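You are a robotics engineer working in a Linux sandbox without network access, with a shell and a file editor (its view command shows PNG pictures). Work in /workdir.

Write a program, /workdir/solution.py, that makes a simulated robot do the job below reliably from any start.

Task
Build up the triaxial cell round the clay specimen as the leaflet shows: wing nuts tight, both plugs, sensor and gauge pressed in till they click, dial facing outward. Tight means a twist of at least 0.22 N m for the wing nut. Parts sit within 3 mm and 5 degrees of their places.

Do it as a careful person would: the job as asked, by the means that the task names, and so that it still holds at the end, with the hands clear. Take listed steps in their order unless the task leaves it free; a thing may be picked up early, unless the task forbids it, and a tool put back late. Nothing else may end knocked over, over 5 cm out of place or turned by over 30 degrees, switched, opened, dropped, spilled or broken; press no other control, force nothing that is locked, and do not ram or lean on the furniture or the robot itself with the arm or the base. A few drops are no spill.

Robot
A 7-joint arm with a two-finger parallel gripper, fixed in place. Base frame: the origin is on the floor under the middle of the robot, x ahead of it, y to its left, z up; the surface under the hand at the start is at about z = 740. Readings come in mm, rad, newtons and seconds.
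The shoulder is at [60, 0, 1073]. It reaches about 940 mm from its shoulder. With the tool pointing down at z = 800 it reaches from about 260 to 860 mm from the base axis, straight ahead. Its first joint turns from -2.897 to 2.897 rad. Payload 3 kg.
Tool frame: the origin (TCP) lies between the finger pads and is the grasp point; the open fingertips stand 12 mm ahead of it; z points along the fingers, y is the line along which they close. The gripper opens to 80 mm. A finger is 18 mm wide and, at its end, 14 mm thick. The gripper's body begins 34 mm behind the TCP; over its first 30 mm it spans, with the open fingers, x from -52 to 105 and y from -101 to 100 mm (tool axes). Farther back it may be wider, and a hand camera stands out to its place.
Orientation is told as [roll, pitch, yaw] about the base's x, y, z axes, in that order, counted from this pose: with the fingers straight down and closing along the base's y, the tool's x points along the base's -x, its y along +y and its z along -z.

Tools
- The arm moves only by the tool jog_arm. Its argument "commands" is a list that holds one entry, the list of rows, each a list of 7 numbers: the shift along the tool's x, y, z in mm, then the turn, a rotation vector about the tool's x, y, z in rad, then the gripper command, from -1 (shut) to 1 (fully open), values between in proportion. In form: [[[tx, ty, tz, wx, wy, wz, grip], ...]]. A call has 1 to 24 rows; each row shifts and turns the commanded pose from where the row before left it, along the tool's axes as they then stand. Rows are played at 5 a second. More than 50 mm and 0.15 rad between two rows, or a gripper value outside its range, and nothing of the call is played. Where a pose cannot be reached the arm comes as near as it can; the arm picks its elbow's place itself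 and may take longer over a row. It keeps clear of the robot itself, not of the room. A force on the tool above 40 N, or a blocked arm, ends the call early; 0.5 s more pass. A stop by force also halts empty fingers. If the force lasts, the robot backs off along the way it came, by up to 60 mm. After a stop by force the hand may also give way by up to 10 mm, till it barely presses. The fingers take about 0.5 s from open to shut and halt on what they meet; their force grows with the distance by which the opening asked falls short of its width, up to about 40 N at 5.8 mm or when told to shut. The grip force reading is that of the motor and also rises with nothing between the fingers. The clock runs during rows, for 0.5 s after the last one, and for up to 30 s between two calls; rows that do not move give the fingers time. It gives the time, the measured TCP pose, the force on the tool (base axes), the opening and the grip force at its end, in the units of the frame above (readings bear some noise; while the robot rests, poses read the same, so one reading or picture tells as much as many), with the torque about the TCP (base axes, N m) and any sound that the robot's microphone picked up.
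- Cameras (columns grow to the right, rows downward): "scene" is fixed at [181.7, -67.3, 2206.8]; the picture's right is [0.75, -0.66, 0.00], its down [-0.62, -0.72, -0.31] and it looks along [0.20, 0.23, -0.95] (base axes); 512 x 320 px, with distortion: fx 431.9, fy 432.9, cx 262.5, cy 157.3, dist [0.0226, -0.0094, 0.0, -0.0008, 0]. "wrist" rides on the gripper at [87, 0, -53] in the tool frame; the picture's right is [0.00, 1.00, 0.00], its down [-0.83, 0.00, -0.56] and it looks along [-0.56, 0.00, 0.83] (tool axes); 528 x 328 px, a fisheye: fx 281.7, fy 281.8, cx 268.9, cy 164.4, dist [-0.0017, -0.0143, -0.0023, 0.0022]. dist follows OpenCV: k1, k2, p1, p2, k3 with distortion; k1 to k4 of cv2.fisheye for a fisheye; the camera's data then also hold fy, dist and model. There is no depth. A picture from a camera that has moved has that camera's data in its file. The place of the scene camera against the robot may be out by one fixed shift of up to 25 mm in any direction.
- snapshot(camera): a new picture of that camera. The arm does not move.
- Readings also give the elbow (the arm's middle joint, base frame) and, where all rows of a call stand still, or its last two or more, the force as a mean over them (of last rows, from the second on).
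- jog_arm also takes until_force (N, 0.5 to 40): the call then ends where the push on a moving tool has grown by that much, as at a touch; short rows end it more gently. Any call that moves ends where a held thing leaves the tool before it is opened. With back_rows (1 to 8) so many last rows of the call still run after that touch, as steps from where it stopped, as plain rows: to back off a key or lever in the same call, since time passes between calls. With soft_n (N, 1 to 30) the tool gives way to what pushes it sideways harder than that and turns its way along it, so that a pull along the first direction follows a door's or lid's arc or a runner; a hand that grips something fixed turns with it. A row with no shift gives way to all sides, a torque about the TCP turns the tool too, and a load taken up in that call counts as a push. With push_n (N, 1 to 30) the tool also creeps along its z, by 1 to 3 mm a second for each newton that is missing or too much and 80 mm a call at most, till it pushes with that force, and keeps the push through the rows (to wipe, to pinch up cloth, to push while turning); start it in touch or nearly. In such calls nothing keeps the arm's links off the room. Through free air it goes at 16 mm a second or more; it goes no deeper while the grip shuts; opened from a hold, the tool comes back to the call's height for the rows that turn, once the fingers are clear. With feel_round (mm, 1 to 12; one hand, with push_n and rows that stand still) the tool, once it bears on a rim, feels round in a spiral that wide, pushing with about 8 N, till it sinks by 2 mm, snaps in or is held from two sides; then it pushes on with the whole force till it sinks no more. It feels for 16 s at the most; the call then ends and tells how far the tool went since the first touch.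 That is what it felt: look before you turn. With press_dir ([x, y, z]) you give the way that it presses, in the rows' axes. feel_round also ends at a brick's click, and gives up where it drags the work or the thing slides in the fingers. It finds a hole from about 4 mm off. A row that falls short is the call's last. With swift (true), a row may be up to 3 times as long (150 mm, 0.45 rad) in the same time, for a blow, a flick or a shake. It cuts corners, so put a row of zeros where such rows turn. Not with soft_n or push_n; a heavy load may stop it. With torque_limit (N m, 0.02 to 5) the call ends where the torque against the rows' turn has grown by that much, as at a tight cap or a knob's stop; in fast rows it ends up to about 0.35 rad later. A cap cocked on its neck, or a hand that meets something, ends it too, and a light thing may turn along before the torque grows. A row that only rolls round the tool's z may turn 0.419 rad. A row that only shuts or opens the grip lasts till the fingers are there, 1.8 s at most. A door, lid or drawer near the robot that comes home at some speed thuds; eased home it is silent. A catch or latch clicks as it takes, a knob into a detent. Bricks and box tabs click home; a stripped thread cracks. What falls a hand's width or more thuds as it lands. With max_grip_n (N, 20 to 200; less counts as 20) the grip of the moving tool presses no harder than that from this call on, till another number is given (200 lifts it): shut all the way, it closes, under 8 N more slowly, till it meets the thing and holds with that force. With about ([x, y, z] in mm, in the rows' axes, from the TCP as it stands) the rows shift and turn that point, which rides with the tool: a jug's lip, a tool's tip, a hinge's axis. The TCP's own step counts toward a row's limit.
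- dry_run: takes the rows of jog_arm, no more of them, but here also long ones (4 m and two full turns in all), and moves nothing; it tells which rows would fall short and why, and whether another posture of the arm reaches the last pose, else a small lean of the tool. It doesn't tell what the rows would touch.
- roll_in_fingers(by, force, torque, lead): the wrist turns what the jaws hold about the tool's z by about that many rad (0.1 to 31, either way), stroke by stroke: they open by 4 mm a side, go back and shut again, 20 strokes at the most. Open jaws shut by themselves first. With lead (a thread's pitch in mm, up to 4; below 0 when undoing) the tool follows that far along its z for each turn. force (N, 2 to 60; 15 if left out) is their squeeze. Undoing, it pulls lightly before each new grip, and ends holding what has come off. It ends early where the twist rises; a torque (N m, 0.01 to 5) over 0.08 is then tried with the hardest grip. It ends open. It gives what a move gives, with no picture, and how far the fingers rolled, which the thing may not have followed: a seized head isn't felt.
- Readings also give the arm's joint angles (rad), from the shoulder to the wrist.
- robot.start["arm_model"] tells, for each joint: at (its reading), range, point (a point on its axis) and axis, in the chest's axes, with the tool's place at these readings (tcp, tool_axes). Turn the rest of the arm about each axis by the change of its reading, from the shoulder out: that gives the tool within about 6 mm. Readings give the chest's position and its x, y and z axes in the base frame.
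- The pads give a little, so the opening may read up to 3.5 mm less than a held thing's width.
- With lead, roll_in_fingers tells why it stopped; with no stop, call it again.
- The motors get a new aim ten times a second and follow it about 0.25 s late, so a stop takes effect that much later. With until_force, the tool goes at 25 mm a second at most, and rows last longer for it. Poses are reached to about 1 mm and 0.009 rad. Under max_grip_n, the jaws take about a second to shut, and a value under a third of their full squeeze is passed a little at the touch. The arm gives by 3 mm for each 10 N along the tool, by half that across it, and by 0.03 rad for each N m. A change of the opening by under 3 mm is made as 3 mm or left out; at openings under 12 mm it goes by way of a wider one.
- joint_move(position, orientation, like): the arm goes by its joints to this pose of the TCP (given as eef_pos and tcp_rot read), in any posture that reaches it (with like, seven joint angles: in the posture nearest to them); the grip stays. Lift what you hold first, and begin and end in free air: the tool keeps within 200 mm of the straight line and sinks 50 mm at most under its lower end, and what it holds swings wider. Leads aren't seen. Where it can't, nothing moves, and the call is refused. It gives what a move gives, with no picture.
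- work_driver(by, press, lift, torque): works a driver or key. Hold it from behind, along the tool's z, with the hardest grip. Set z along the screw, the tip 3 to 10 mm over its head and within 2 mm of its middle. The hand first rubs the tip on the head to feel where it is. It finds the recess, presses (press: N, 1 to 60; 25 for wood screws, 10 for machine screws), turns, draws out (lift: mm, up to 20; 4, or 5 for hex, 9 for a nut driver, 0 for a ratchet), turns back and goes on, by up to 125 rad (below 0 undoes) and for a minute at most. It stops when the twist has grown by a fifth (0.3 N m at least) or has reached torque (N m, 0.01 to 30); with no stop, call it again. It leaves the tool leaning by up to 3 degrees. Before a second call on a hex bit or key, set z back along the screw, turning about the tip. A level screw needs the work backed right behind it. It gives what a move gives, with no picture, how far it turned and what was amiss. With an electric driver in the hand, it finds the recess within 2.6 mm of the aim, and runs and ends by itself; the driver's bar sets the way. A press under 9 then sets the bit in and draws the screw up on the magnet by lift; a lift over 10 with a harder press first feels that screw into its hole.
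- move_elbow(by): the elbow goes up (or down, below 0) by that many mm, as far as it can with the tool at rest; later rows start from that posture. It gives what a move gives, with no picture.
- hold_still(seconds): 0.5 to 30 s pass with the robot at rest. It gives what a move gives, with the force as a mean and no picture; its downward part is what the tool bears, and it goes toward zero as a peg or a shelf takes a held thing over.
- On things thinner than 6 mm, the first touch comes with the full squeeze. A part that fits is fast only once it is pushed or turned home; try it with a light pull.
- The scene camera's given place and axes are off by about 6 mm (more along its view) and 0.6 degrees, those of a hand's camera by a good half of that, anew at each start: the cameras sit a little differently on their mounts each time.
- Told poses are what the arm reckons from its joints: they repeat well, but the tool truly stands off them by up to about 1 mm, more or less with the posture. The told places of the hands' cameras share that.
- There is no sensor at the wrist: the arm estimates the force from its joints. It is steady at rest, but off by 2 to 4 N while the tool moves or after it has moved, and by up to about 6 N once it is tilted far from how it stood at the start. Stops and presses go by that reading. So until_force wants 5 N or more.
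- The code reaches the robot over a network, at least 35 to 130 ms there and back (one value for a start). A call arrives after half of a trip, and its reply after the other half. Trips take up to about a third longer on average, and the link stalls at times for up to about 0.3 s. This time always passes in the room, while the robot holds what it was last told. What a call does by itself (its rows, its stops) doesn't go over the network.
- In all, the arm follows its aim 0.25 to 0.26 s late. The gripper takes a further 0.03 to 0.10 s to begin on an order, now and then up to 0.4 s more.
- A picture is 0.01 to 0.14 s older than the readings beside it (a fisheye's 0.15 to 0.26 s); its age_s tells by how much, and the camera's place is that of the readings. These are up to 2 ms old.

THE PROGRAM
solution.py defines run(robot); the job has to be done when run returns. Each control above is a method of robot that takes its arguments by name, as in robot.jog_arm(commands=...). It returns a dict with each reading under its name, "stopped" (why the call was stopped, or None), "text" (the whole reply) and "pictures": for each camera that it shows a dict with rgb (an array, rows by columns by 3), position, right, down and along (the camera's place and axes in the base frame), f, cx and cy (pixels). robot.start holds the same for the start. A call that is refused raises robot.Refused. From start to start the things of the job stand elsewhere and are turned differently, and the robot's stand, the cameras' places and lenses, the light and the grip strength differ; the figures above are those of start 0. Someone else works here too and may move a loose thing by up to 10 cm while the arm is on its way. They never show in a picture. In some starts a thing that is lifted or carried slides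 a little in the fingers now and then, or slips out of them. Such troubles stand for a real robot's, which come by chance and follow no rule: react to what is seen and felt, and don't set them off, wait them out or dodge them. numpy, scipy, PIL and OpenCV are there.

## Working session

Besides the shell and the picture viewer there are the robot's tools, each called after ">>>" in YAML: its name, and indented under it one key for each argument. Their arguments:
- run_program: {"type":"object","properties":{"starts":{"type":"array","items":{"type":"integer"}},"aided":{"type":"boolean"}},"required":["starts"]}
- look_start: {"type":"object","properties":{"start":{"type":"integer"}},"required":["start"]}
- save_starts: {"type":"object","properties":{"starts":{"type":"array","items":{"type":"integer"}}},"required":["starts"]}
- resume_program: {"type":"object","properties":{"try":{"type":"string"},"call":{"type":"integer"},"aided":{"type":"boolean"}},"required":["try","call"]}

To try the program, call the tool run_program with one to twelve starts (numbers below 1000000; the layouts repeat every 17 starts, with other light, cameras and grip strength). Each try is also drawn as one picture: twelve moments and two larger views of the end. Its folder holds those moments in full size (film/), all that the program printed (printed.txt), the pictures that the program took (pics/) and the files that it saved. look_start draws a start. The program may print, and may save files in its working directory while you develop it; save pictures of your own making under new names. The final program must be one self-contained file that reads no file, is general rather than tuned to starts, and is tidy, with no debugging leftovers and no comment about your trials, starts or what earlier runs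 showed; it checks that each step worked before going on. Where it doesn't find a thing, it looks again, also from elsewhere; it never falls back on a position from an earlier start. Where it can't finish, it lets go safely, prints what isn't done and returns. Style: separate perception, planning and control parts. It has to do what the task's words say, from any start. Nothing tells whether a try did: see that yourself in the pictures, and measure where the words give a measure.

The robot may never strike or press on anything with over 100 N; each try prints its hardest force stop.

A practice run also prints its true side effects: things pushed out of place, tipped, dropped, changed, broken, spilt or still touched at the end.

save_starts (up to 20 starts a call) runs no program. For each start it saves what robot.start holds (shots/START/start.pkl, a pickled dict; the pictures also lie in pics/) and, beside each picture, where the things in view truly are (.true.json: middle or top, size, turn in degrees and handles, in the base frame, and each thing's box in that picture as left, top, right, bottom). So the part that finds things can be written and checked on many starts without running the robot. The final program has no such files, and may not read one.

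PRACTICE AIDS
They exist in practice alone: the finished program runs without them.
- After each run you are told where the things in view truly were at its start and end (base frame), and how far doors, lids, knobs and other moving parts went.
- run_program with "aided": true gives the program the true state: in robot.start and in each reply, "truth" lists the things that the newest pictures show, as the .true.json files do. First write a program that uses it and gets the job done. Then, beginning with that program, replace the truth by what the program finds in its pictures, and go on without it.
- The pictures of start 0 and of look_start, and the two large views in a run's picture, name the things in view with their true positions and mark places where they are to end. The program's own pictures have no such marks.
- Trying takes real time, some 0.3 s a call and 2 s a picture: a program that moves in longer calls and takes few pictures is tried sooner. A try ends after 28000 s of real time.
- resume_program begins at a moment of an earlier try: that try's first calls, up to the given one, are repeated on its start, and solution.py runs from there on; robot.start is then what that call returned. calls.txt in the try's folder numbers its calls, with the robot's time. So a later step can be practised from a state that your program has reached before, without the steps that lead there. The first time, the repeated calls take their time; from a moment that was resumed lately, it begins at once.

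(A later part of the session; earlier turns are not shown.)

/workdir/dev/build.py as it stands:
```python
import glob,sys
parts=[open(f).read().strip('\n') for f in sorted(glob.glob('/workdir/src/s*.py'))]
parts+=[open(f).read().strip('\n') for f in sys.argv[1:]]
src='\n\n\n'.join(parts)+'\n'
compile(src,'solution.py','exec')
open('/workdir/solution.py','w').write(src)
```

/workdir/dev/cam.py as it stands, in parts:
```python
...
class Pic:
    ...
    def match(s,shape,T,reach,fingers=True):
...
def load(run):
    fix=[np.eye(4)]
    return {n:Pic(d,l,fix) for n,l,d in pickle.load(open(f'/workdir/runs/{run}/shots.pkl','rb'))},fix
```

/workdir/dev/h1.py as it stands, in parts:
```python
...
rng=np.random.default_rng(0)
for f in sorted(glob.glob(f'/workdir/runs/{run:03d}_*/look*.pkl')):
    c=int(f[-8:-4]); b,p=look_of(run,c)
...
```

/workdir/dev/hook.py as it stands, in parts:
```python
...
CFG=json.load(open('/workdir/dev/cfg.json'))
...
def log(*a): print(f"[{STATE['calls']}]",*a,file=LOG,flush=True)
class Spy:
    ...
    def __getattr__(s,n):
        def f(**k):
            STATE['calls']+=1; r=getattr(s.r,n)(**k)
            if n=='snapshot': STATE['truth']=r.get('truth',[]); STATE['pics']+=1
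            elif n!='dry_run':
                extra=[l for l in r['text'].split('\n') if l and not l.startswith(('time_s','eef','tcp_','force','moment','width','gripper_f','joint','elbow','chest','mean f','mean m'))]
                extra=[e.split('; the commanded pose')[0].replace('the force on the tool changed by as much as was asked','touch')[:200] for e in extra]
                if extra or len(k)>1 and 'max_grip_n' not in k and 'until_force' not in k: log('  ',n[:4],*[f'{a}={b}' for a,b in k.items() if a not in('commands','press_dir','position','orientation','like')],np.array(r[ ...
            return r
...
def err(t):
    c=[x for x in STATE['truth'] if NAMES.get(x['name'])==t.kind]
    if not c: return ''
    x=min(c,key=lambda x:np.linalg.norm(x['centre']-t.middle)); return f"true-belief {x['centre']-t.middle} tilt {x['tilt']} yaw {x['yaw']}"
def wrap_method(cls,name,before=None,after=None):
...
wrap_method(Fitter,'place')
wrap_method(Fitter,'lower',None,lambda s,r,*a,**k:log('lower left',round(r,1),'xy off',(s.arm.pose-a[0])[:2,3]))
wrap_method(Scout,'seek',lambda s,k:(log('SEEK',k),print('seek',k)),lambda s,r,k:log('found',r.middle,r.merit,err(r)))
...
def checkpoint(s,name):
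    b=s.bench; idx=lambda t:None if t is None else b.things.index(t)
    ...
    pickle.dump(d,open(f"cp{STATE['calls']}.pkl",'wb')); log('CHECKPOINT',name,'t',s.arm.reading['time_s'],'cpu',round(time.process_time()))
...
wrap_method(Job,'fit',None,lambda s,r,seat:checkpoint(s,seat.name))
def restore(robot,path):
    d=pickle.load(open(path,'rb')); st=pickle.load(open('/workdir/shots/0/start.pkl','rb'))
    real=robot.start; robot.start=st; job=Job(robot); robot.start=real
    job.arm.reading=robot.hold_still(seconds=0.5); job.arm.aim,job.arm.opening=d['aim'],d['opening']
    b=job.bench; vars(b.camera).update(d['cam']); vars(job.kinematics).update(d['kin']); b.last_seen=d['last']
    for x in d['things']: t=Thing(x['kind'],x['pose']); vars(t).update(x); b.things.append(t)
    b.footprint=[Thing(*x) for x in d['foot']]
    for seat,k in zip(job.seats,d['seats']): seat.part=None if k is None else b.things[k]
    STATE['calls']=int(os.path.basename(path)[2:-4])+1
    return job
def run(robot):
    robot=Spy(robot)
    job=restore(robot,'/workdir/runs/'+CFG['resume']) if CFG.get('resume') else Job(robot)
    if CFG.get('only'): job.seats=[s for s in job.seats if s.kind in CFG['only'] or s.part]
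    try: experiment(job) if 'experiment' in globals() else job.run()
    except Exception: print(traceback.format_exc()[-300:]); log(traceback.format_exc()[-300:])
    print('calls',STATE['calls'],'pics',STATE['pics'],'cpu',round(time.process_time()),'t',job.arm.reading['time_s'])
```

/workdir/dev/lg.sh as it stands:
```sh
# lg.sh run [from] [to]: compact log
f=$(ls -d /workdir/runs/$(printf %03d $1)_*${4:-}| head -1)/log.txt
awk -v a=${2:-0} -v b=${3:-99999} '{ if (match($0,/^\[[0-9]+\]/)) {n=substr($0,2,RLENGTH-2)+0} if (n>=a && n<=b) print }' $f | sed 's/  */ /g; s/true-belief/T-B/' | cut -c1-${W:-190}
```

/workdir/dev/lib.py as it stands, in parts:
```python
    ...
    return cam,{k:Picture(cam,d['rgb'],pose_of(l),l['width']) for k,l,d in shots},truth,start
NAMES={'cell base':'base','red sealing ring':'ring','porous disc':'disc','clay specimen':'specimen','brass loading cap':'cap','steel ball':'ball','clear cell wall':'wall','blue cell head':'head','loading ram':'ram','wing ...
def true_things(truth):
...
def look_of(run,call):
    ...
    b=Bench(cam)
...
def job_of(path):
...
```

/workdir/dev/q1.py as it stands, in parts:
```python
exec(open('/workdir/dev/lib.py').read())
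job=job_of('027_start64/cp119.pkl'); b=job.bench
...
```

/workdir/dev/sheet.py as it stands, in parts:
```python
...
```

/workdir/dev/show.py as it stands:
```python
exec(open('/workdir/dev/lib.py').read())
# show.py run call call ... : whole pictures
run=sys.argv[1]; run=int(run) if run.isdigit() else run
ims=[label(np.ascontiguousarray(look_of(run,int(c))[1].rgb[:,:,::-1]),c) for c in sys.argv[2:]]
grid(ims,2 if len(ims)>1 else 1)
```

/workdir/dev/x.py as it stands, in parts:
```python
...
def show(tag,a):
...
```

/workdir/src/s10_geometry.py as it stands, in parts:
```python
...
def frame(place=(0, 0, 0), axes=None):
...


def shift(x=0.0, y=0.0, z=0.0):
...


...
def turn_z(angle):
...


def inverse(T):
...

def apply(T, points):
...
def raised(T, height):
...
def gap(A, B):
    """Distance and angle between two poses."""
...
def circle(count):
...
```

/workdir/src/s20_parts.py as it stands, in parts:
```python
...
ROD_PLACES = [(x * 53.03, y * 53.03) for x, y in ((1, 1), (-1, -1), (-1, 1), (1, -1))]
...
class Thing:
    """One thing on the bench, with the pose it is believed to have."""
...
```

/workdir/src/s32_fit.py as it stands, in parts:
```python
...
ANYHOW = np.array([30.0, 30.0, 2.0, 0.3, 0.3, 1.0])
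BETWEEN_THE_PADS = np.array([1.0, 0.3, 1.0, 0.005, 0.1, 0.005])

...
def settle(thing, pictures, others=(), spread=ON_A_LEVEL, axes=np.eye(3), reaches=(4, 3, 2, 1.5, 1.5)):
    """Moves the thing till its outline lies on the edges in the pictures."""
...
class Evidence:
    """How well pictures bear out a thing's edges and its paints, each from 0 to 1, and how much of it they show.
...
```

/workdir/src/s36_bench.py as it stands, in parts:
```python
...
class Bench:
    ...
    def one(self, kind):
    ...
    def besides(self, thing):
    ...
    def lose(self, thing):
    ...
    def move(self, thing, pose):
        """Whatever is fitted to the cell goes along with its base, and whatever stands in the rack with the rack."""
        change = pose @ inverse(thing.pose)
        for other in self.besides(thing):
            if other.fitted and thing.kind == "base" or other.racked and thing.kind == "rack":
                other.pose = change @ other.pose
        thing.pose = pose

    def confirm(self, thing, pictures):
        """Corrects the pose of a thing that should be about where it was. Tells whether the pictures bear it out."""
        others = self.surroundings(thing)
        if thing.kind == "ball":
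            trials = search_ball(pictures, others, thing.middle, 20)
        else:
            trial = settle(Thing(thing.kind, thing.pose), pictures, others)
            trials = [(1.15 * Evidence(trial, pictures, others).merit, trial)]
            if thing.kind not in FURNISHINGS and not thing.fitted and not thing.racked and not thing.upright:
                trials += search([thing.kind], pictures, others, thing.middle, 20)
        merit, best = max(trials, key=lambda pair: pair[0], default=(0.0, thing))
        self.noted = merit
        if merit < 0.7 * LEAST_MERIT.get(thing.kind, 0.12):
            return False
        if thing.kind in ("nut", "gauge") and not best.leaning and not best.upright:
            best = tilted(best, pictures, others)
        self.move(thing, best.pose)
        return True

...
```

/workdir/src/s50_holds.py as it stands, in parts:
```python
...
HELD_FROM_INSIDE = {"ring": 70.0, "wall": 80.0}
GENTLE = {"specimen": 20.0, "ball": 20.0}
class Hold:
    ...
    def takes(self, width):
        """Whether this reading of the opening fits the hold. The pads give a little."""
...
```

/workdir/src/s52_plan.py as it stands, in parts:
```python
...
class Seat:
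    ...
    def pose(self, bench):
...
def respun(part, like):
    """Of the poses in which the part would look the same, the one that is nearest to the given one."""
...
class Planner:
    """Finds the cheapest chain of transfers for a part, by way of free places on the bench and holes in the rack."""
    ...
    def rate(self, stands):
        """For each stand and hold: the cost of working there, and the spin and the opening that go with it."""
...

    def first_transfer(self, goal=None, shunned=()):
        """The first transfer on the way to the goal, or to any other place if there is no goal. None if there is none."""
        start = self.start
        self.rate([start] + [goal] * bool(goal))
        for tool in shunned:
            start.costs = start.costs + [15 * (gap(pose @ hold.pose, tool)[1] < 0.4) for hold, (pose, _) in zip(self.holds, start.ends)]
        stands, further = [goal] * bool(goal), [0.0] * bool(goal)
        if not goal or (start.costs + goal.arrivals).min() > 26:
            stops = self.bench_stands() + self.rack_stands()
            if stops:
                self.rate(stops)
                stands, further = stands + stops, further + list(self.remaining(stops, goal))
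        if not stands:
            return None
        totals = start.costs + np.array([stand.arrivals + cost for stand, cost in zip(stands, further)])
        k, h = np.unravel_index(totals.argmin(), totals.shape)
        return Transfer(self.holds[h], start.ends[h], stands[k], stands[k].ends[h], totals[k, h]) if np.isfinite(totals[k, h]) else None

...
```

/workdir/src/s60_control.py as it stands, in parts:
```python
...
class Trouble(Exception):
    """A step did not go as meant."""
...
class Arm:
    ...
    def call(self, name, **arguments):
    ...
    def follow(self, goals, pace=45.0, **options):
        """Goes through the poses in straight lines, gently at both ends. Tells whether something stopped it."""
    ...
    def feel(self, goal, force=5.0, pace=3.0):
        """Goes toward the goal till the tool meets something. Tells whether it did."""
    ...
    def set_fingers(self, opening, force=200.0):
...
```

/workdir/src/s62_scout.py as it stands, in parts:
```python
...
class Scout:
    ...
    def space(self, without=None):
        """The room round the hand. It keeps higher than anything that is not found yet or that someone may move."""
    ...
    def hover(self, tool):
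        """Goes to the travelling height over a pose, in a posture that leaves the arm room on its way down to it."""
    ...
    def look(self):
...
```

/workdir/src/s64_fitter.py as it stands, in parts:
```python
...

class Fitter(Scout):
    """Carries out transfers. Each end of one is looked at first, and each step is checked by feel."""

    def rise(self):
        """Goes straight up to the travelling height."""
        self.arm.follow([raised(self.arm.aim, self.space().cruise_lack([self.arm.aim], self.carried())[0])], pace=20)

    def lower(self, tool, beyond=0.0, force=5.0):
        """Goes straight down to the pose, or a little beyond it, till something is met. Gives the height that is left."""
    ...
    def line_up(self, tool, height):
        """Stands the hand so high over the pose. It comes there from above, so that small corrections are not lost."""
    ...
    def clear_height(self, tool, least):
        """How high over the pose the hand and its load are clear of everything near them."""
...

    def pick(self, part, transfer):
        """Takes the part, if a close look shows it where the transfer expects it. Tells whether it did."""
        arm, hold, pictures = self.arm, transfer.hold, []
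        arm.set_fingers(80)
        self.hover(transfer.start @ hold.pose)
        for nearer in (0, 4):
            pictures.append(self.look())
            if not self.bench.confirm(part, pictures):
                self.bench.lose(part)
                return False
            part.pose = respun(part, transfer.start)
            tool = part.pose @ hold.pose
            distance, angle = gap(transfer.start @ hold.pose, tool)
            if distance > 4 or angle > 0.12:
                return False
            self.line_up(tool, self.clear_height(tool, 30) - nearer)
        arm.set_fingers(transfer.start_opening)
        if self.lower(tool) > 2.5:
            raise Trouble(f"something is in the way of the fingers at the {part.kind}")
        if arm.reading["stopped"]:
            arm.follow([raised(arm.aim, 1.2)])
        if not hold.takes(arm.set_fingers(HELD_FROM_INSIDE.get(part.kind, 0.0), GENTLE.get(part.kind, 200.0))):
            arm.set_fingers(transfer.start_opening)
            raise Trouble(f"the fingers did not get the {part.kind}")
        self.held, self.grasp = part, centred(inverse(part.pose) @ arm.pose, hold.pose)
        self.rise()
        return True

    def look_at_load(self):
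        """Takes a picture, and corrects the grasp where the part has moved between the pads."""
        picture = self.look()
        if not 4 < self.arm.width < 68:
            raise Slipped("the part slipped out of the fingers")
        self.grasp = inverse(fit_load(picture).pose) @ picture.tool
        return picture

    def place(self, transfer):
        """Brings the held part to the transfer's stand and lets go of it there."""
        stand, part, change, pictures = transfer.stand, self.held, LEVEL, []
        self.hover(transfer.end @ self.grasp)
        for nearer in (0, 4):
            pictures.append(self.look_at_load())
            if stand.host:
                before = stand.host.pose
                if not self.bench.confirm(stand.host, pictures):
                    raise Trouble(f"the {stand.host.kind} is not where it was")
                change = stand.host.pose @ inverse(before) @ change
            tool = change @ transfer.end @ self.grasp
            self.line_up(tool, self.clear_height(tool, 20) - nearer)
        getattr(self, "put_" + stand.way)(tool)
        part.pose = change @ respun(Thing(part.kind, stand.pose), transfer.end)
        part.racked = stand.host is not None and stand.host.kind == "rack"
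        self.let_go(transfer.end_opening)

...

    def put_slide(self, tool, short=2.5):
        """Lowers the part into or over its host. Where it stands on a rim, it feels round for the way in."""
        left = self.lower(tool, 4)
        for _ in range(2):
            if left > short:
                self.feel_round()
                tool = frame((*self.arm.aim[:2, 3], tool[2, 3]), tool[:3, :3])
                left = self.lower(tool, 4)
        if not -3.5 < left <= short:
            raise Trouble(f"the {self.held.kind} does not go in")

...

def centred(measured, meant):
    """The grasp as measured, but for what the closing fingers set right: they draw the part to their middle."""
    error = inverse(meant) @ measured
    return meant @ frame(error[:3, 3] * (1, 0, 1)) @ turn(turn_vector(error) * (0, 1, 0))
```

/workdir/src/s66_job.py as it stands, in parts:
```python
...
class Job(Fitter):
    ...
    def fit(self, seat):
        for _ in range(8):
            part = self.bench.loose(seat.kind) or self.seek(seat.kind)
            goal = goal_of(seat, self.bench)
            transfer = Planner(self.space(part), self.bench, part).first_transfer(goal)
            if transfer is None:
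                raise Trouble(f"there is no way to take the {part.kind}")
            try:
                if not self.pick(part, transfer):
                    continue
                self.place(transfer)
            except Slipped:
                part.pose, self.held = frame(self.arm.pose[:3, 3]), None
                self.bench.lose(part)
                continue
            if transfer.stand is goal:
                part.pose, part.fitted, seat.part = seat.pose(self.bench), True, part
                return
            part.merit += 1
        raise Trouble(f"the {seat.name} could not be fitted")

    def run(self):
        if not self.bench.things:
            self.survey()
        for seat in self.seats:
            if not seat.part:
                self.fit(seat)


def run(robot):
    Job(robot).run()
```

```bash
cd /workdir; bash dev/lg.sh 30 135 214 | grep -v 'jog_' | cut -c1-130; python3 - <<'EOF'
exec(open('/workdir/dev/lib.py').read())
for run in (30,31):
  for f in sorted(glob.glob(f'/workdir/runs/{run:03d}_*/look*.pkl')):
    d=pickle.load(open(f,'rb')); T={}
    for x in d['truth']:
        k=NAMES.get(x['name'])
        if k in('disc','specimen','cap','ring','ball','wall','head','base') and np.hypot(x['centre'][0]-410,x['centre'][1]-410)<30: T[k[:4]+str(int(x['centre'][2]))]=tuple(int(v) for v in x['centre'][:2])
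    if any(k.startswith('disc79') for k in T): print(run,f[-8:-4],str(T).replace("'","").replace(' ',''))
EOF
```

```text
[138] in hand ring 0.97 slid [-0.2 -0.1 -0.5] -0.4 T-B [ 1. -0. -0.] tilt 0 yaw -7.0
[138] confirm base True 0.28 moved [-0.2 -0.4 -0. ] 0.001 T-B [0.9 0.5 0.7] tilt 0 yaw -46.0
[141] in hand ring 1.04 slid [-0.2 -0. -0.4] -0.4 T-B [0.3 0.3 0.6] tilt 0 yaw -7.0
[141] confirm base True 0.46 moved [0.1 0. 0. ] 0.001 T-B [0.8 0.5 0.7] tilt 0 yaw -46.0
[144] lower left -1.2 xy off [-0.5 -0.7]
[147] CHECKPOINT sealing ring t 182.0 cpu 3
[147] PICK disc [ 74. 538.2 760.5] cost 12 tilt 0 0 -> set base w 38.0 True 49.0
[152] confirm disc True 0.71 moved [ 0.1 -0.4 0. ] 0.0 T-B [-0.1 0.2 -0.5] tilt 0 yaw -36.0
[155] confirm disc True 0.96 moved [-0. 0. -0.] 0.0 T-B [-0.1 0.2 -0.5] tilt 0 yaw -36.0
[160] lower left 0.3 xy off [-0.6 -0.4]
[162] picked True 36.0
[166] in hand disc 0.68 slid [-0.5 0.1 0.5] -1.5 T-B [1.6 1.4 0.3] tilt 0 yaw -36.0
[166] confirm base True 0.36 moved [-0.1 -0.3 0. ] 0.001 T-B [0.9 0.8 0.7] tilt 0 yaw -46.0
[169] in hand disc 0.66 slid [-1.7 0.1 1. ] 1.2 T-B [1.4 1.6 1.3] tilt 0 yaw -36.0
[169] confirm base True 0.58 moved [0. 0.2 0. ] 0.0 T-B [0.9 0.6 0.7] tilt 0 yaw -46.0
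[172] lower left -0.8 xy off [-0.2 0.8]
[174] CHECKPOINT lower disc t 217.6 cpu 5
[174] PICK specimen [645.6 231.7 777.9] cost 12 tilt 0 0 -> set base w 38.0 True 49.0
[179] confirm specimen True 0.49 moved [-1.1 -0.5 -0. ] 0.006 T-B [ 0.5 -0.2 0.1] tilt 0 yaw -134.0
[182] confirm specimen True 0.73 moved [-0. 0.1 0. ] 0.036 T-B [ 0.5 -0.3 0.1] tilt 0 yaw -134.0
[186] lower left 0.2 xy off [ 0.5 -0.2]
[188] picked True 37.6
[192] in hand specimen 0.97 slid [-0.3 -0. 0.2] -0.6 T-B [1. 0.9 1.1] tilt 0 yaw -76.0
[192] confirm base True 0.34 moved [ 0.1 -0.3 0. ] 0.003 T-B [0.9 0.9 0.7] tilt 0 yaw -46.0
[195] in hand specimen 0.97 slid [-0.8 0. -0.1] 0.2 T-B [0.7 0.7 0.3] tilt 0 yaw -76.0
[195] confirm base True 0.58 moved [-0.1 0.2 0. ] 0.002 T-B [0.9 0.7 0.7] tilt 0 yaw -46.0
[198] lower left -0.2 xy off [0.3 0.4]
[200] CHECKPOINT specimen t 251.6 cpu 7
[200] PICK disc [ 32.3 479.7 760.5] cost 12 tilt 8 8 -> set base w 38.0 True 49.0
[205] confirm disc True 0.7 moved [0. 0.1 0. ] 0.003 T-B [ 0.6 0.2 -0.5] tilt 0 yaw -36.0
[208] confirm disc True 0.98 moved [ 0.1 -0. -0. ] 0.006 T-B [ 0.5 0.2 -0.5] tilt 0 yaw -36.0
[213] lower left -0.4 xy off [ 0.6 -0.2]
30 0179 {base837:(397,402),ring765:(415,419),disc793:(416,422)}
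30 0182 {base837:(397,402),ring765:(415,419),disc793:(416,422)}
30 0192 {base837:(397,402),ring765:(415,419),spec939:(416,420),disc793:(416,422)}
30 0195 {base837:(397,402),ring765:(415,419),spec855:(415,419),disc793:(416,422)}
30 0205 {base837:(397,402),ring765:(415,419),spec835:(416,420),disc793:(416,422)}
30 0208 {base837:(397,402),ring765:(415,419),spec835:(416,420),disc793:(416,422)}
30 0219 {base837:(397,402),ring765:(415,419),disc904:(415,419),spec835:(416,420),disc793:(416,422)}
30 0222 {base837:(397,402),ring765:(415,419),disc898:(416,420),spec835:(416,420),disc793:(416,422)}
30 0232 {base837:(397,402),ring765:(415,419),disc876:(416,421),spec835:(416,420),disc793:(416,422)}
30 0235 {base837:(397,402),ring765:(415,419),disc876:(416,421),spec835:(416,420),disc793:(416,422)}
30 0246 {base837:(397,402),ring765:(415,419),disc876:(416,421),spec835:(416,420),disc793:(416,422),cap910:(415,419)}
30 0250 {base837:(397,402),ring765:(415,419),disc876:(416,421),spec835:(416,420),disc793:(416,422),cap910:(415,420)}
30 0260 {base837:(397,402),ring765:(415,419),disc876:(417,421),spec835:(416,420),disc793:(416,422),cap890:(415,420)}
30 0263 {base837:(397,402),ring765:(415,419),disc876:(417,421),spec835:(416,420),disc793:(416,422),cap890:(415,420)}
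30 0274 {base837:(397,402),ring765:(415,419),disc876:(417,421),spec835:(416,420),disc793:(416,422),cap890:(415,420),ball922:(416,420)}
30 0278 {base837:(397,402),ring765:(415,419),disc876:(417,421),spec835:(416,420),disc793:(416,422),cap890:(415,420),ball939:(418,423)}
30 0288 {base837:(397,402),ring765:(415,419),disc876:(417,421),spec835:(416,420),disc793:(416,422),cap890:(415,420)}
30 0292 {base837:(397,402),ring765:(415,419),disc876:(417,421),spec835:(416,420),disc793:(416,422),cap890:(415,420)}
30 0303 {base837:(397,402),ring765:(415,419),disc876:(417,421),spec835:(416,420),disc793:(416,422),cap890:(415,420),wall1020:(415,420)}
30 0306 {base837:(397,402),ring765:(415,419),disc876:(417,421),spec835:(416,420),disc793:(416,422),cap890:(415,420),wall859:(415,420)}
30 0317 {base837:(397,402),ring764:(415,419),disc876:(417,421),spec835:(416,420),disc793:(416,422),cap890:(415,420),wall839:(415,420)}
30 0320 {base837:(397,402),ring764:(415,419),disc876:(417,421),spec835:(416,420),disc793:(416,422),cap890:(415,420),wall839:(415,420)}
30 0330 {base837:(397,402),ring764:(415,419),disc876:(417,421),spec835:(416,420),disc793:(416,422),cap890:(415,420),wall839:(415,420),head964:(415,419)}
30 0333 {base837:(397,402),ring764:(415,419),disc876:(417,421),spec835:(416,420),disc793:(416,422),cap890:(415,420),wall839:(415,420),head958:(416,420)}
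30 0345 {base837:(397,401),ring764:(415,418),disc876:(417,420),spec835:(416,419),disc793:(417,421),cap890:(416,419),wall839:(416,419),head929:(416,418)}
30 0348 {base837:(397,401),ring764:(415,418),disc876:(417,420),spec835:(416,419),disc793:(417,421),cap890:(416,419),wall839:(416,419),head929:(416,418)}
30 0359 {base837:(397,401),ring764:(415,418),disc876:(417,420),spec835:(416,419),disc793:(417,421),cap890:(416,419),wall839:(416,419),head929:(416,418)}
30 0362 {base837:(397,401),ring764:(415,418),disc876:(417,420),spec835:(416,419),disc793:(417,421),cap890:(416,419),wall839:(416,419),head929:(416,418)}
30 0372 {base837:(397,401),ring764:(415,418),disc876:(417,420),spec835:(416,419),disc793:(417,421),cap890:(416,419),wall839:(416,419),head929:(416,418)}
30 0377 {base837:(397,401),ring764:(415,418),disc876:(417,420),spec835:(416,419),disc793:(417,421),cap890:(416,419),wall839:(416,419),head929:(416,418)}
30 0380 {base837:(397,401),ring764:(415,418),disc876:(417,420),spec835:(416,419),disc793:(417,421),cap890:(416,419),wall839:(416,419),head929:(416,418)}
30 0391 {base837:(397,401),ring764:(415,418),disc876:(417,420),spec835:(416,419),disc793:(417,421),cap890:(416,419),wall839:(416,419),head929:(416,418)}
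30 0394 {base837:(397,401),ring764:(415,418),disc876:(417,420),spec835:(416,419),disc793:(417,421),cap890:(416,419),wall839:(416,419),head929:(416,418)}
30 0403 {base837:(397,401),ring764:(415,418),disc876:(417,420),spec835:(416,419),disc793:(417,421),cap890:(416,419),wall839:(416,419),head929:(416,418)}
30 0408 {base837:(397,401),ring764:(415,418),disc876:(417,420),spec835:(416,419),disc793:(417,421),cap890:(416,419),wall839:(416,419),head929:(416,418)}
30 0411 {base837:(397,401),ring764:(415,418),disc876:(417,420),spec835:(416,419),disc793:(417,421),cap890:(416,419),wall839:(416,419),head929:(416,418)}
30 0422 {base837:(397,401),ring764:(415,418),disc876:(417,420),spec835:(416,419),disc793:(417,421),cap890:(416,419),wall839:(416,419),head929:(416,418)}
30 0425 {base837:(397,401),ring764:(415,418),disc876:(417,420),spec835:(416,419),disc793:(417,421),cap890:(416,419),wall839:(416,419),head929:(416,418)}
31 0346 {base837:(397,402),ring764:(415,419),disc876:(417,421),spec835:(416,420),disc793:(417,422),wall839:(415,419),head929:(415,419)}
31 0349 {base837:(397,402),ring764:(415,419),disc876:(417,421),spec835:(416,420),disc793:(417,422),wall839:(415,419),head929:(415,419)}
31 0360 {base837:(397,402),ring764:(415,419),disc876:(417,421),spec835:(416,420),disc793:(417,422),wall839:(415,419),head929:(415,419)}
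31 0363 {base837:(397,402),ring764:(415,419),disc876:(417,421),spec835:(416,420),disc793:(417,422),wall839:(415,419),head929:(415,419)}
31 0374 {base837:(397,402),ring764:(415,419),disc876:(417,421),spec835:(416,420),disc793:(417,422),wall839:(415,419),head929:(415,419)}
31 0379 {base837:(397,402),ring764:(415,419),disc876:(417,421),spec835:(416,420),disc793:(417,422),wall839:(415,419),head929:(415,419)}
31 0382 {base837:(397,402),ring764:(415,419),disc876:(417,421),spec835:(416,420),disc793:(417,422),wall839:(415,419),head929:(415,419)}
31 0392 {base837:(397,402),ring764:(415,419),disc876:(417,421),spec835:(416,420),disc793:(417,422),wall839:(415,419),head929:(415,419)}
31 0395 {base837:(397,402),ring764:(415,419),disc876:(417,421),spec835:(416,420),disc793:(417,422),wall839:(415,419),head929:(415,419)}
31 0405 {base837:(397,402),ring764:(415,419),disc876:(417,421),spec835:(416,420),disc793:(417,422),wall839:(415,419),head929:(415,419)}
31 0408 {base837:(397,402),ring764:(415,419),disc876:(417,421),spec835:(416,420),disc793:(417,422),wall839:(415,419),head929:(415,419)}
31 0418 {base837:(397,402),ring764:(415,419),disc876:(417,421),spec835:(416,420),disc793:(417,422),wall839:(415,419),head929:(415,419)}
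31 0422 {base837:(397,402),ring764:(415,419),disc876:(417,421),spec835:(416,420),disc793:(417,422),wall839:(415,419),head929:(415,419)}
31 0428 {base837:(397,401),ring764:(416,419),disc876:(417,420),spec835:(417,419),disc793:(417,421),wall839:(416,419),head929:(416,418)}
31 0433 {base837:(397,401),ring764:(416,418),disc876:(418,420),spec835:(417,419),disc793:(417,420),wall839:(416,418),head929:(416,418)}
31 0438 {base837:(397,400),ring764:(416,418),disc876:(418,419),spec835:(417,418),disc793:(417,420),wall839:(416,418),head929:(416,417)}
31 0443 {base837:(397,400),ring764:(416,417),disc876:(418,418),spec835:(417,417),disc793:(418,419),wall839:(416,417),head929:(416,417)}
31 0446 {base837:(398,400),ring764:(416,417),disc876:(418,419),spec835:(417,418),disc793:(418,420),wall839:(417,417),head929:(417,418)}
31 0451 {base837:(398,399),ring764:(417,417),disc876:(418,418),spec835:(417,417),disc793:(418,419),wall839:(417,417),head929:(417,417)}
31 0454 {base837:(398,399),ring764:(417,417),disc876:(419,419),spec835:(418,418),disc793:(418,420),wall839:(418,417),head929:(418,417)}
31 0459 {base837:(398,399),ring764:(417,416),disc876:(419,418),spec835:(418,417),disc793:(419,419),wall839:(418,416),head929:(418,417)}
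31 0462 {base837:(399,399),ring764:(418,416),disc876:(420,419),spec835:(418,418),disc793:(419,420),wall839:(418,417),head929:(418,417)}
31 0467 {base837:(399,399),ring764:(418,416),disc876:(420,418),spec835:(419,418),disc793:(419,419),wall839:(418,416),head929:(419,416)}
31 0470 {base837:(399,399),ring764:(418,416),disc876:(420,418),spec835:(419,417),disc793:(419,419),wall839:(418,416),head929:(419,416)}
31 0475 {base837:(399,398),ring764:(418,415),disc876:(420,417),spec835:(419,417),disc793:(419,419),wall839:(419,416),head929:(419,416)}
31 0478 {base837:(400,397),ring764:(419,415),disc876:(420,418),spec835:(419,417),disc793:(420,419),wall839:(419,415),head929:(420,415)}
```

```bash
cd /workdir
python3 - <<'EOF'
p='src/s64_fitter.py'; s=open(p).read()
a=s.index('    def put_slide('); b=s.index('def centred(')
s=s[:a]+'''    def probe(self, tool, rim, step, force):
        """Touches down on the pose, and then round it, till the part sinks under the rim. Gives the height that is left."""
        for offset in step * PROBES:
            trial = shift(*offset) @ tool
            if offset.any():
                self.line_up(trial, self.arm.pose[2, 3] - tool[2, 3] + 1.5)
            left = self.lower(trial, 5, force)
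            if left < rim:
                return left
        raise Trouble(f"the {self.held.kind} does not go in")

    def put_slide(self, tool):
        """Lowers the part into or over its host."""
        if self.probe(tool, 2.5, 1.3, 12.0 if self.held.kind in ("head", "wall") else 6.0) < -3.5:
            raise Trouble(f"the {self.held.kind} does not come to rest at its height")

    def put_press(self, tool):
        self.probe(tool, 6.5, 1.0, 6.0)
        self.arm.heard = ""
        self.arm.feel(raised(self.arm.aim, -14), 32.0, 1.5)
        if "click" not in self.arm.heard:
            raise Trouble(f"the {self.held.kind} did not click")

    def put_screw(self, tool):
        """Feels the height of the rod's end, finds the place where the nut sinks onto it, and runs the nut down."""
        beside = tool @ shift(y=3.5)
        self.line_up(beside, 8)
        rim = self.lower(beside, 4)
        self.line_up(tool, rim + 1.5)
        self.probe(tool, rim - 0.9, 1.3, 5.0)
        for _ in range(5):
            if self.roll(20, 0.1):
                return
        raise Trouble("the nut does not run down")

    def roll(self, angle, torque):
        """Screws on what is between the fingers, and ends with them open. Tells whether the twist rose to the torque."""
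        text = self.arm.call("roll_in_fingers", by=angle, lead=1.25, force=30, torque=torque)["text"]
        self.arm.aim, self.arm.opening = self.arm.pose, self.arm.width
        return "rose to the torque" in text


'''+s[b:]
s=s.replace('''class Fitter(Scout):''','''PROBES = np.vstack([np.zeros(3), circle(6), 1.9 * circle(12)])


class Fitter(Scout):''')
open(p,'w').write(s)
p='dev/hook.py'; s=open(p).read()
s=s.replace("'F',r['force'],'w',r['width'],extra)","'F',r['force'],*(('M',r['moment'][2],'yaw',r['tcp_rot'][2]) if n[:4]=='roll' or 'torque_limit' in k else ()),'w',r['width'],extra)")
s=s.replace("except Exception: print(traceback.format_exc()[-300:]); log(traceback.format_exc()[-300:])","except Exception as e: print(repr(e) if isinstance(e,Trouble) else traceback.format_exc()[-500:])")
s=s.replace("if extra or len(k)>1","if extra and not (len(extra)==1 and extra[0].endswith('touch') and k.get('until_force',0)<9) or len(k)>1")
open(p,'w').write(s)
EOF
python3 dev/build.py dev/hook.py; echo '{"resume":"027_start64/cp119.pkl","save":true}' > dev/cfg.json
```

```text
(no output)
```

>>> resume_program:
  try: "027_start64"
  call: 119
  aided: true

```text
start 64: the program ran to its end; ended at 964 s after 421 calls; force stops 0; side effects: cell nut is still touched; picture: runs/032_start64/film.png
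truly, at the start (base frame, mm): cell base middle [397.0, 402.0, 837.0], turned -46.0 degrees; red sealing ring middle [159.0, 434.0, 759.0], turned -36.0 degrees; porous disc middle [33.0, 480.0, 760.0], turned -36.0 degrees; clay specimen middle [645.0, 231.0, 778.0], turned -134.0 degrees; porous disc middle [74.0, 538.0, 760.0], turned -36.0 degrees; brass loading cap middle [215.0, 289.0, 750.0], turned -118.0 degrees; steel ball middle [327.0, 153.0, 747.0], turned 178.0 degrees; clear cell wall middle [272.0, 554.0, 812.0], turned -87.0 degrees; blue cell head middle [175.0, 784.0, 763.0], turned -82.0 degrees; loading ram middle [486.0, 299.0, 778.0], turned -24.0 degrees; wing nut middle [609.0, 279.0, 749.0], turned -92.0 degrees; wing nut middle [453.0, 90.0, 749.0], turned -3.0 degrees; wing nut middle [527.0, 107.0, 749.0], turned -14.0 degrees; wing nut middle [609.0, -49.0, 749.0], turned -88.0 degrees; yellow vent plug middle [361.0, 119.0, 748.0], turned -42.0 degrees; blue pressure sensor middle [563.0, 36.0, 751.0], turned 164.0 degrees
truly, at the end (base frame, mm): cell base middle [395.0, 404.0, 837.0], turned -49.0 degrees; red sealing ring middle [414.0, 422.0, 765.0], turned -10.0 degrees; clay specimen middle [415.0, 422.0, 835.0], turned -78.0 degrees; brass loading cap middle [417.0, 422.0, 890.0], turned -137.0 degrees; steel ball middle [417.0, 422.0, 903.0], turned -176.0 degrees; clear cell wall middle [414.0, 422.0, 840.0], turned -117.0 degrees; blue cell head middle [416.0, 421.0, 931.0], turned -49.0 degrees; loading ram middle [486.0, 299.0, 778.0], turned -24.0 degrees; wing nut middle [490.0, 416.0, 935.0], turned 172.0 degrees; wing nut middle [340.0, 426.0, 944.0], turned -25.0 degrees; wing nut middle [527.0, 107.0, 749.0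], turned -14.0 degrees; wing nut middle [609.0, -49.0, 749.0], turned -88.0 degrees; yellow vent plug middle [361.0, 119.0, 748.0], turned -42.0 degrees; blue pressure sensor middle [563.0, 36.0, 751.0], turned 164.0 degrees; pressure gauge middle [725.0, 66.0, 751.0], turned 5.0 degrees; red blanking plug middle [467.0, 190.0, 750.0], turned 151.0 degrees
trouble: place the nut does not go in
Trouble('the nut does not go in')
calls 540 pics 53 cpu 61 t 963.8
```

```bash
cd /workdir; W=330 bash dev/lg.sh 32 250 | grep -v 'confirm\|in hand.*T-B \[ *-*[01]\.[0-9]* *-*[01]\.\|picked True\|PICK\|CHECK' | sed 's/lower left/L/' | awk '{ if ($2=="L") printf "%s ", $0; else print "\n" $0 }' | grep .
```

```text
[252] L -0.2 xy off [0.7 0.6] [267] L -0.6 xy off [-0.1 0.1] [279] L 0.1 xy off [ 0.1 -0.1] [295] L 0.3 xy off [ 0. -0.5] [307] L 0.3 xy off [-0.2 0.9] [323] L -0.3 xy off [-0. 0.1] 
[334] jog_ until_force=12.0 [414.8 420.2 939.5] F [0.2, -0.8, -4.7] w 30.9 ['stopped in row 15: touch']
[334] L 0.1 xy off [0.1 0.2] [349] L -0.2 xy off [ 0.2 -0.1] [361] L 0.0 xy off [-0.4 -0.4] 
[369] picked False 80.0
[382] L 0.1 xy off [-0.1 0.4] [395] L -0.8 xy off [0.1 0.3] [410] L 0.3 xy off [-0.3 0.3] [423] L 2.2 xy off [-0. 0.] [426] L 0.1 xy off [0.4 0.3] 
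[427] roll by=20 lead=1.25 force=30 torque=0.1 [490. 417.6 943.1] F [0.3, -0.6, 0.4] M -0.05 yaw 2.615 w 49.1 ['fingers rolled: 17.785', 'strokes: 8']
[428] roll by=20 lead=1.25 force=30 torque=0.1 [490.3 418. 940.4] F [0.4, -0.3, 0.4] M 0.07 yaw -1.065 w 48.2 ['fingers rolled: 16.232', 'strokes: 6']
[429] roll by=20 lead=1.25 force=30 torque=0.1 [490.3 417.4 937.8] F [0.8, 0.6, -0.1] M -0.05 yaw -0.889 w 48.2 ['fingers rolled: 15.533', 'strokes: 6']
[430] roll by=20 lead=1.25 force=30 torque=0.1 [490.2 417.3 936.8] F [1.0, -0.1, -0.6] M 0.03 yaw 0.267 w 48.2 ['fingers rolled: 5.445', 'strokes: 4', 'stopped: the twist at the wrist rose to the torque asked for']
[444] L -0.4 xy off [-0. -0.1] [455] L -0.5 xy off [ 0.2 -0.2] [469] L -0.2 xy off [0.6 0.3] [483] L 0.2 xy off [ 0.9 -0.2] [486] L 2.1 xy off [-0.4 0.6] [489] L 2.0 xy off [ 0.2 -0.2] [492] L 2.1 xy off [ 0.1 -0.2] [495] L 2.3 xy off [-0.2 0.2] [498] L 2.2 xy off [0.6 0.2] [501] L 0.4 xy off [-0.8 -1.4] [504] L 1.6 xy off [-0.2 -0.5] [507] L 2.0 xy off [-0.4 0.1] [510] L 2.2 xy off [ 0.2 -0.1] [513] L 2.4 xy off [-0.4 -0.2] [516] L 2.1 xy off [ 0. -0.4] [519] L 2.3 xy off [-0.2 0.1] [522] L 2.3 xy off [-0.2 0.8] [525] L 0.2 xy off [ 0.7 -1.1] [528] L 0.3 xy off [ 0. -0.] [531] L 0.4 xy off [-1.1 1.6] [534] L 0.6 xy off [-2.3 2.1] [537] L 1.1 xy off [-2.6 1.7] [540] L 1.4 xy off [-2.6 2. ] 
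[540] TROUBLE place the nut does not go in
```

```bash
cd /workdir; python3 - <<'EOF'
p='src/s64_fitter.py'; s=open(p).read()
a=s.index('    def pick('); b=s.index('    def look_at_load(')
s=s[:a]+'''    def reach_for(self, part, hold, expected, opening):
        """Puts the fingers round the part, if a close look shows it where it is expected. Tells whether it does."""
        arm, pictures = self.arm, []
        arm.set_fingers(80)
        self.hover(expected @ hold.pose)
        for nearer in (0, 4):
            pictures.append(self.look())
            if not self.bench.confirm(part, pictures):
                self.bench.lose(part)
                return False
            part.pose = respun(part, expected)
            tool = part.pose @ hold.pose
            distance, angle = gap(expected @ hold.pose, tool)
            if distance > 4 or angle > 0.12:
                return False
            self.line_up(tool, self.clear_height(tool, 30) - nearer)
        arm.set_fingers(opening)
        if self.lower(tool) > 2.5:
            raise Trouble(f"something is in the way of the fingers at the {part.kind}")
        if arm.reading["stopped"]:
            arm.follow([raised(arm.aim, 1.2)])
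        return True

    def pick(self, part, transfer):
        """Takes the part and lifts it. Tells whether it was there to be taken."""
        arm, hold = self.arm, transfer.hold
        if not self.reach_for(part, hold, transfer.start, transfer.start_opening):
            return False
        if not hold.takes(arm.set_fingers(HELD_FROM_INSIDE.get(part.kind, 0.0), GENTLE.get(part.kind, 200.0))):
            arm.set_fingers(transfer.start_opening)
            raise Trouble(f"the fingers did not get the {part.kind}")
        self.held, self.grasp = part, centred(inverse(part.pose) @ arm.pose, hold.pose)
        self.rise()
        return True

'''+s[b:]
a=s.index('    def put_screw('); b=s.index('def centred(')
s=s[:a]+'''    def put_screw(self, tool):
        """Feels the height of the rod's end, finds where the nut sinks onto it, and runs the nut most of the way down."""
        rim = 0.0
        for side in (-3, 3, 0):
            self.line_up(tool @ shift(y=side), 5)
            rim = max(rim, self.lower(tool @ shift(y=side), 4)) if side else rim
        self.probe(tool, rim - 1.0, 1.3, 5.0)
        floor = self.arm.pose[2, 3] - RUN_DOWN
        for _ in range(4):
            left = self.arm.pose[2, 3] - floor
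            if left > 0.4 and self.roll(min(20.0, 2 * math.pi * left / PITCH), 0.12):
                raise Trouble("the nut binds on its rod")

    def roll(self, angle, torque):
        """Screws on what is between the fingers, and ends with them open. Tells whether the twist rose to the torque."""
        text = self.arm.call("roll_in_fingers", by=angle, lead=PITCH, force=30, torque=torque)["text"]
        self.arm.aim, self.arm.opening = self.arm.pose, self.arm.width
        return "rose to the torque" in text

    def tighten(self, nut, torque):
        """Turns a fitted nut till it takes this torque. Gives the height by which the hand followed it down."""
        for _ in range(4):
            hold, pose, opening = Planner(self.space(nut), self.bench, nut).upright_hold()
            if self.reach_for(nut, hold, pose, opening):
                break
        else:
            raise Trouble("the fingers cannot get at a nut")
        height, grasp = self.arm.pose[2, 3], inverse(nut.pose) @ self.arm.pose
        if not any(self.roll(12, torque) for _ in range(6)):
            raise Trouble("a nut does not get tight")
        nut.pose = self.arm.pose @ inverse(grasp)
        self.arm.set_fingers(max(self.arm.width, 40))
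        self.rise()
        return height - nut.pose[2, 3] - grasp[2, 3]


'''+s[b:]
s=s.replace('''PROBES = np''','''PITCH, RUN_DOWN = 1.25, 6.0
PROBES = np''')
s=s.replace('''        part.racked = stand''','''        if stand.way == "screw":
            part.pose = self.arm.pose @ inverse(self.grasp)
        part.racked = stand''')
open(p,'w').write(s)

p='src/s52_plan.py'; s=open(p).read()
s=s.replace('''    def first_transfer(''','''    def upright_hold(self):
        """The easiest exact hold on the part where it is, with the part's pose and the opening that go with it."""
        self.rate([self.start])
        k = np.argmin(np.where([hold.exact and hold.cost == 0 for hold in self.holds], self.start.costs, np.inf))
        return self.holds[k], *self.start.ends[k]

    def first_transfer(''')
open(p,'w').write(s)

p='src/s36_bench.py'; s=open(p).read()
s=s.replace('''        """Whatever is fitted to the cell goes along with its base, and whatever stands in the rack with the rack."""
        change = pose @ inverse(thing.pose)
        for other in self.besides(thing):
            if other.fitted and thing.kind == "base" or other.racked and thing.kind == "rack":
''','''        """The cell moves as a whole with its base or its head, and whatever stands in the rack moves with the rack."""
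        change, cell = pose @ inverse(thing.pose), thing.kind == "base" or thing.kind == "head" and thing.fitted
        for other in self.besides(thing):
            if cell and (other.fitted or other.kind == "base") or other.racked and thing.kind == "rack":
''')
s=s.replace('''        else:
            trial = settle(''','''        elif thing.kind == "nut" and thing.fitted:
            self.confirm(self.one("head"), pictures)
            x, y = min((apply(self.one("head").pose, (*place, 0))[:2] for place in ROD_PLACES),
                       key=lambda place: np.linalg.norm(place - thing.pose[:2, 3]))
            trials = [Thing("nut", frame((x, y, thing.pose[2, 3]), thing.pose[:3, :3]) @ turn_z(angle))
                      for angle in np.radians(range(0, 180, 12))]
            trials = [(Evidence(settle(trial, pictures, others, ON_A_ROD), pictures, others).merit, trial) for trial in trials]
        else:
            trial = settle(''')
open(p,'w').write(s)
p='src/s32_fit.py'; s=open(p).read()
s=s.replace('BETWEEN_THE_PADS = ','ON_A_ROD = np.array([0.1, 0.1, 3.0, 1e-5, 1e-5, 1.0])\nBETWEEN_THE_PADS = ',1)
open(p,'w').write(s)

p='src/s66_job.py'; s=open(p).read()
s=s.replace('''                part.pose, part.fitted, seat.part = seat.pose(self.bench), True, part
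''','''                part.fitted, seat.part = True, part
                if seat.way != "screw":
                    part.pose = seat.pose(self.bench)
''')
s=s.replace('''                self.fit(seat)
''','''                self.fit(seat)
            if seat.name == "wing nut 4" and not self.seats[-5].part and not CFG.get("tight"):
                self.tighten_all()

    def tighten_all(self):
        for torque in (0.15, 0.35, 0.35):
            for seat in self.seats:
                if seat.kind == "nut":
                    self.tighten(seat.part, torque)
''')
open(p,'w').write(s)
p='dev/hook.py'; s=open(p).read()
s=s.replace("def restore(","""wrap_method(Fitter,'tighten',None,lambda s,r,n,t:log('TIGHT',t,round(r,1),'foot',round(n.pose[2,3]-740,1)))
wrap_method(Job,'tighten_all',None,lambda s,r:checkpoint(s,'tight'))
def restore(""")
s=s.replace("log('lower left',round(r,1),'xy off',(s.arm.pose-a[0])[:2,3])","log('L',round(r,1),(s.arm.pose-a[0])[:2,3])")
s=s.replace('f"true-belief {x[\'centre\']-t.middle} tilt {x[\'tilt\']} yaw {x[\'yaw\']}"','f"TB {x[\'centre\']-t.middle} t{x[\'tilt\']} y{x[\'yaw\']:.0f}"')
s=s.replace("[:200] for e in extra]","[:200].replace('stopped: the twist at the wrist rose to the torque asked for','TORQUE').replace('fingers rolled: ','') for e in extra]")
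s=s.replace("if a not in('commands',","if a not in('lead','force','commands',")
open(p,'w').write(s)
EOF
cat > dev/lg.sh <<'EOF'
# lg.sh run [from] [to] [start]: compact log (V=regex of lines to leave out)
f=$(ls -d /workdir/runs/$(printf %03d $1)_*${4:-}| head -1)/log.txt
awk -v a=${2:-0} -v b=${3:-99999} '{ if (match($0,/^\[[0-9]+\]/)) {n=substr($0,2,RLENGTH-2)+0} if (n>=a && n<=b) print }' $f | sed "s/  */ /g; s/\[ /[/g; s/'//g" | grep -v "${V:-zzzz}" | cut -c1-${W:-190} | awk '{ if ($2=="L") printf " | L%s %s%s", $3,$4,$5; else printf "\n%s", $0 } END {print ""}'
EOF
python3 dev/build.py dev/hook.py; grep CHECK runs/032_start64/log.txt
```

```text
[147] CHECKPOINT sealing ring t 181.8 cpu 3
[174] CHECKPOINT lower disc t 216.7 cpu 5
[200] CHECKPOINT specimen t 250.6 cpu 6
[227] CHECKPOINT upper disc t 286.5 cpu 8
[254] CHECKPOINT loading cap t 321.9 cpu 10
[281] CHECKPOINT ball t 357.9 cpu 11
[309] CHECKPOINT cell wall t 395.9 cpu 13
[336] CHECKPOINT cell head t 432.9 cpu 15
[432] CHECKPOINT wing nut 1 t 836.8 cpu 49
```

```bash
cd /workdir; echo '{"resume":"032_start64/cp336.pkl","save":true}' > dev/cfg.json
```

```text
(no output)
```

>>> resume_program:
  try: "032_start64"
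  call: 336
  aided: true

```text
start 64: the program ran to its end; ended at 1768 s after 528 calls; force stops 1, the hardest at 40 N; side effects: none; picture: runs/033_start64/film.png
truly, at the start (base frame, mm): cell base middle [397.0, 402.0, 837.0], turned -46.0 degrees; red sealing ring middle [159.0, 434.0, 759.0], turned -36.0 degrees; porous disc middle [33.0, 480.0, 760.0], turned -36.0 degrees; clay specimen middle [645.0, 231.0, 778.0], turned -134.0 degrees; porous disc middle [74.0, 538.0, 760.0], turned -36.0 degrees; brass loading cap middle [215.0, 289.0, 750.0], turned -118.0 degrees; steel ball middle [327.0, 153.0, 747.0], turned 178.0 degrees; clear cell wall middle [272.0, 554.0, 812.0], turned -87.0 degrees; blue cell head middle [175.0, 784.0, 763.0], turned -82.0 degrees; loading ram middle [486.0, 299.0, 778.0], turned -24.0 degrees; wing nut middle [609.0, 279.0, 749.0], turned -92.0 degrees; wing nut middle [453.0, 90.0, 749.0], turned -3.0 degrees; wing nut middle [527.0, 107.0, 749.0], turned -14.0 degrees; wing nut middle [609.0, -49.0, 749.0], turned -88.0 degrees; yellow vent plug middle [361.0, 119.0, 748.0], turned -42.0 degrees; blue pressure sensor middle [563.0, 36.0, 751.0], turned 164.0 degrees
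truly, at the end (base frame, mm): cell base middle [397.0, 401.0, 837.0], turned -46.0 degrees; red sealing ring middle [415.0, 419.0, 764.0], turned -7.0 degrees; clay specimen middle [416.0, 420.0, 835.0], turned -75.0 degrees; brass loading cap middle [418.0, 420.0, 890.0], turned -134.0 degrees; clear cell wall middle [415.0, 419.0, 840.0], turned -115.0 degrees; blue cell head middle [415.0, 419.0, 930.0], turned -46.0 degrees; loading ram middle [486.0, 299.0, 778.0], turned -24.0 degrees; wing nut middle [490.0, 418.0, 936.0], turned -110.0 degrees; wing nut middle [414.0, 344.0, 940.0], turned 81.0 degrees; wing nut middle [417.0, 494.0, 937.0], turned -21.0 degrees; wing nut middle [340.0, 420.0, 940.0], turned -10.0 degrees; yellow vent plug middle [361.0, 119.0, 748.0], turned -42.0 degrees; blue pressure sensor middle [563.0, 36.0, 751.0], turned 164.0 degrees; pressure gauge middle [725.0, 66.0, 751.0], turned 5.0 degrees; red blanking plug middle [467.0, 190.0, 750.0], turned 151.0 degrees; ribbed parts board middle [115.0, 465.0, 748.0], turned -36.0 degrees
trouble: pick the part slipped out of the fingers
seek nut
seek nut
~~~~~~~~^^^^^^^^^^^^^^^^^^^
  File "solution.py", line 2313, in new
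    try: r=old(s,*a,**k)
           ~~~^^^^^^^^^^
  File "solution.py", line 2215, in tighten
    if self.reach_for(nut, hold, pose, opening):
       ~~~~~~~~~~~~~~^^^^^^^^^^^^^^^^^^^^^^^^^^
  File "solution.py", line 2094, in reach_for
    self.bench.lose(part)
    ~~~~~~~~~~~~~~~^^^^^^
  File "solution.py", line 1199, in lose
    self.things.remove(thing)
    ~~~~~~~~~~~~~~~~~~^^^^^^^
ValueError: list.remove(x): x not in list

calls 864 pics 93 cpu 131 t 1768.4
```

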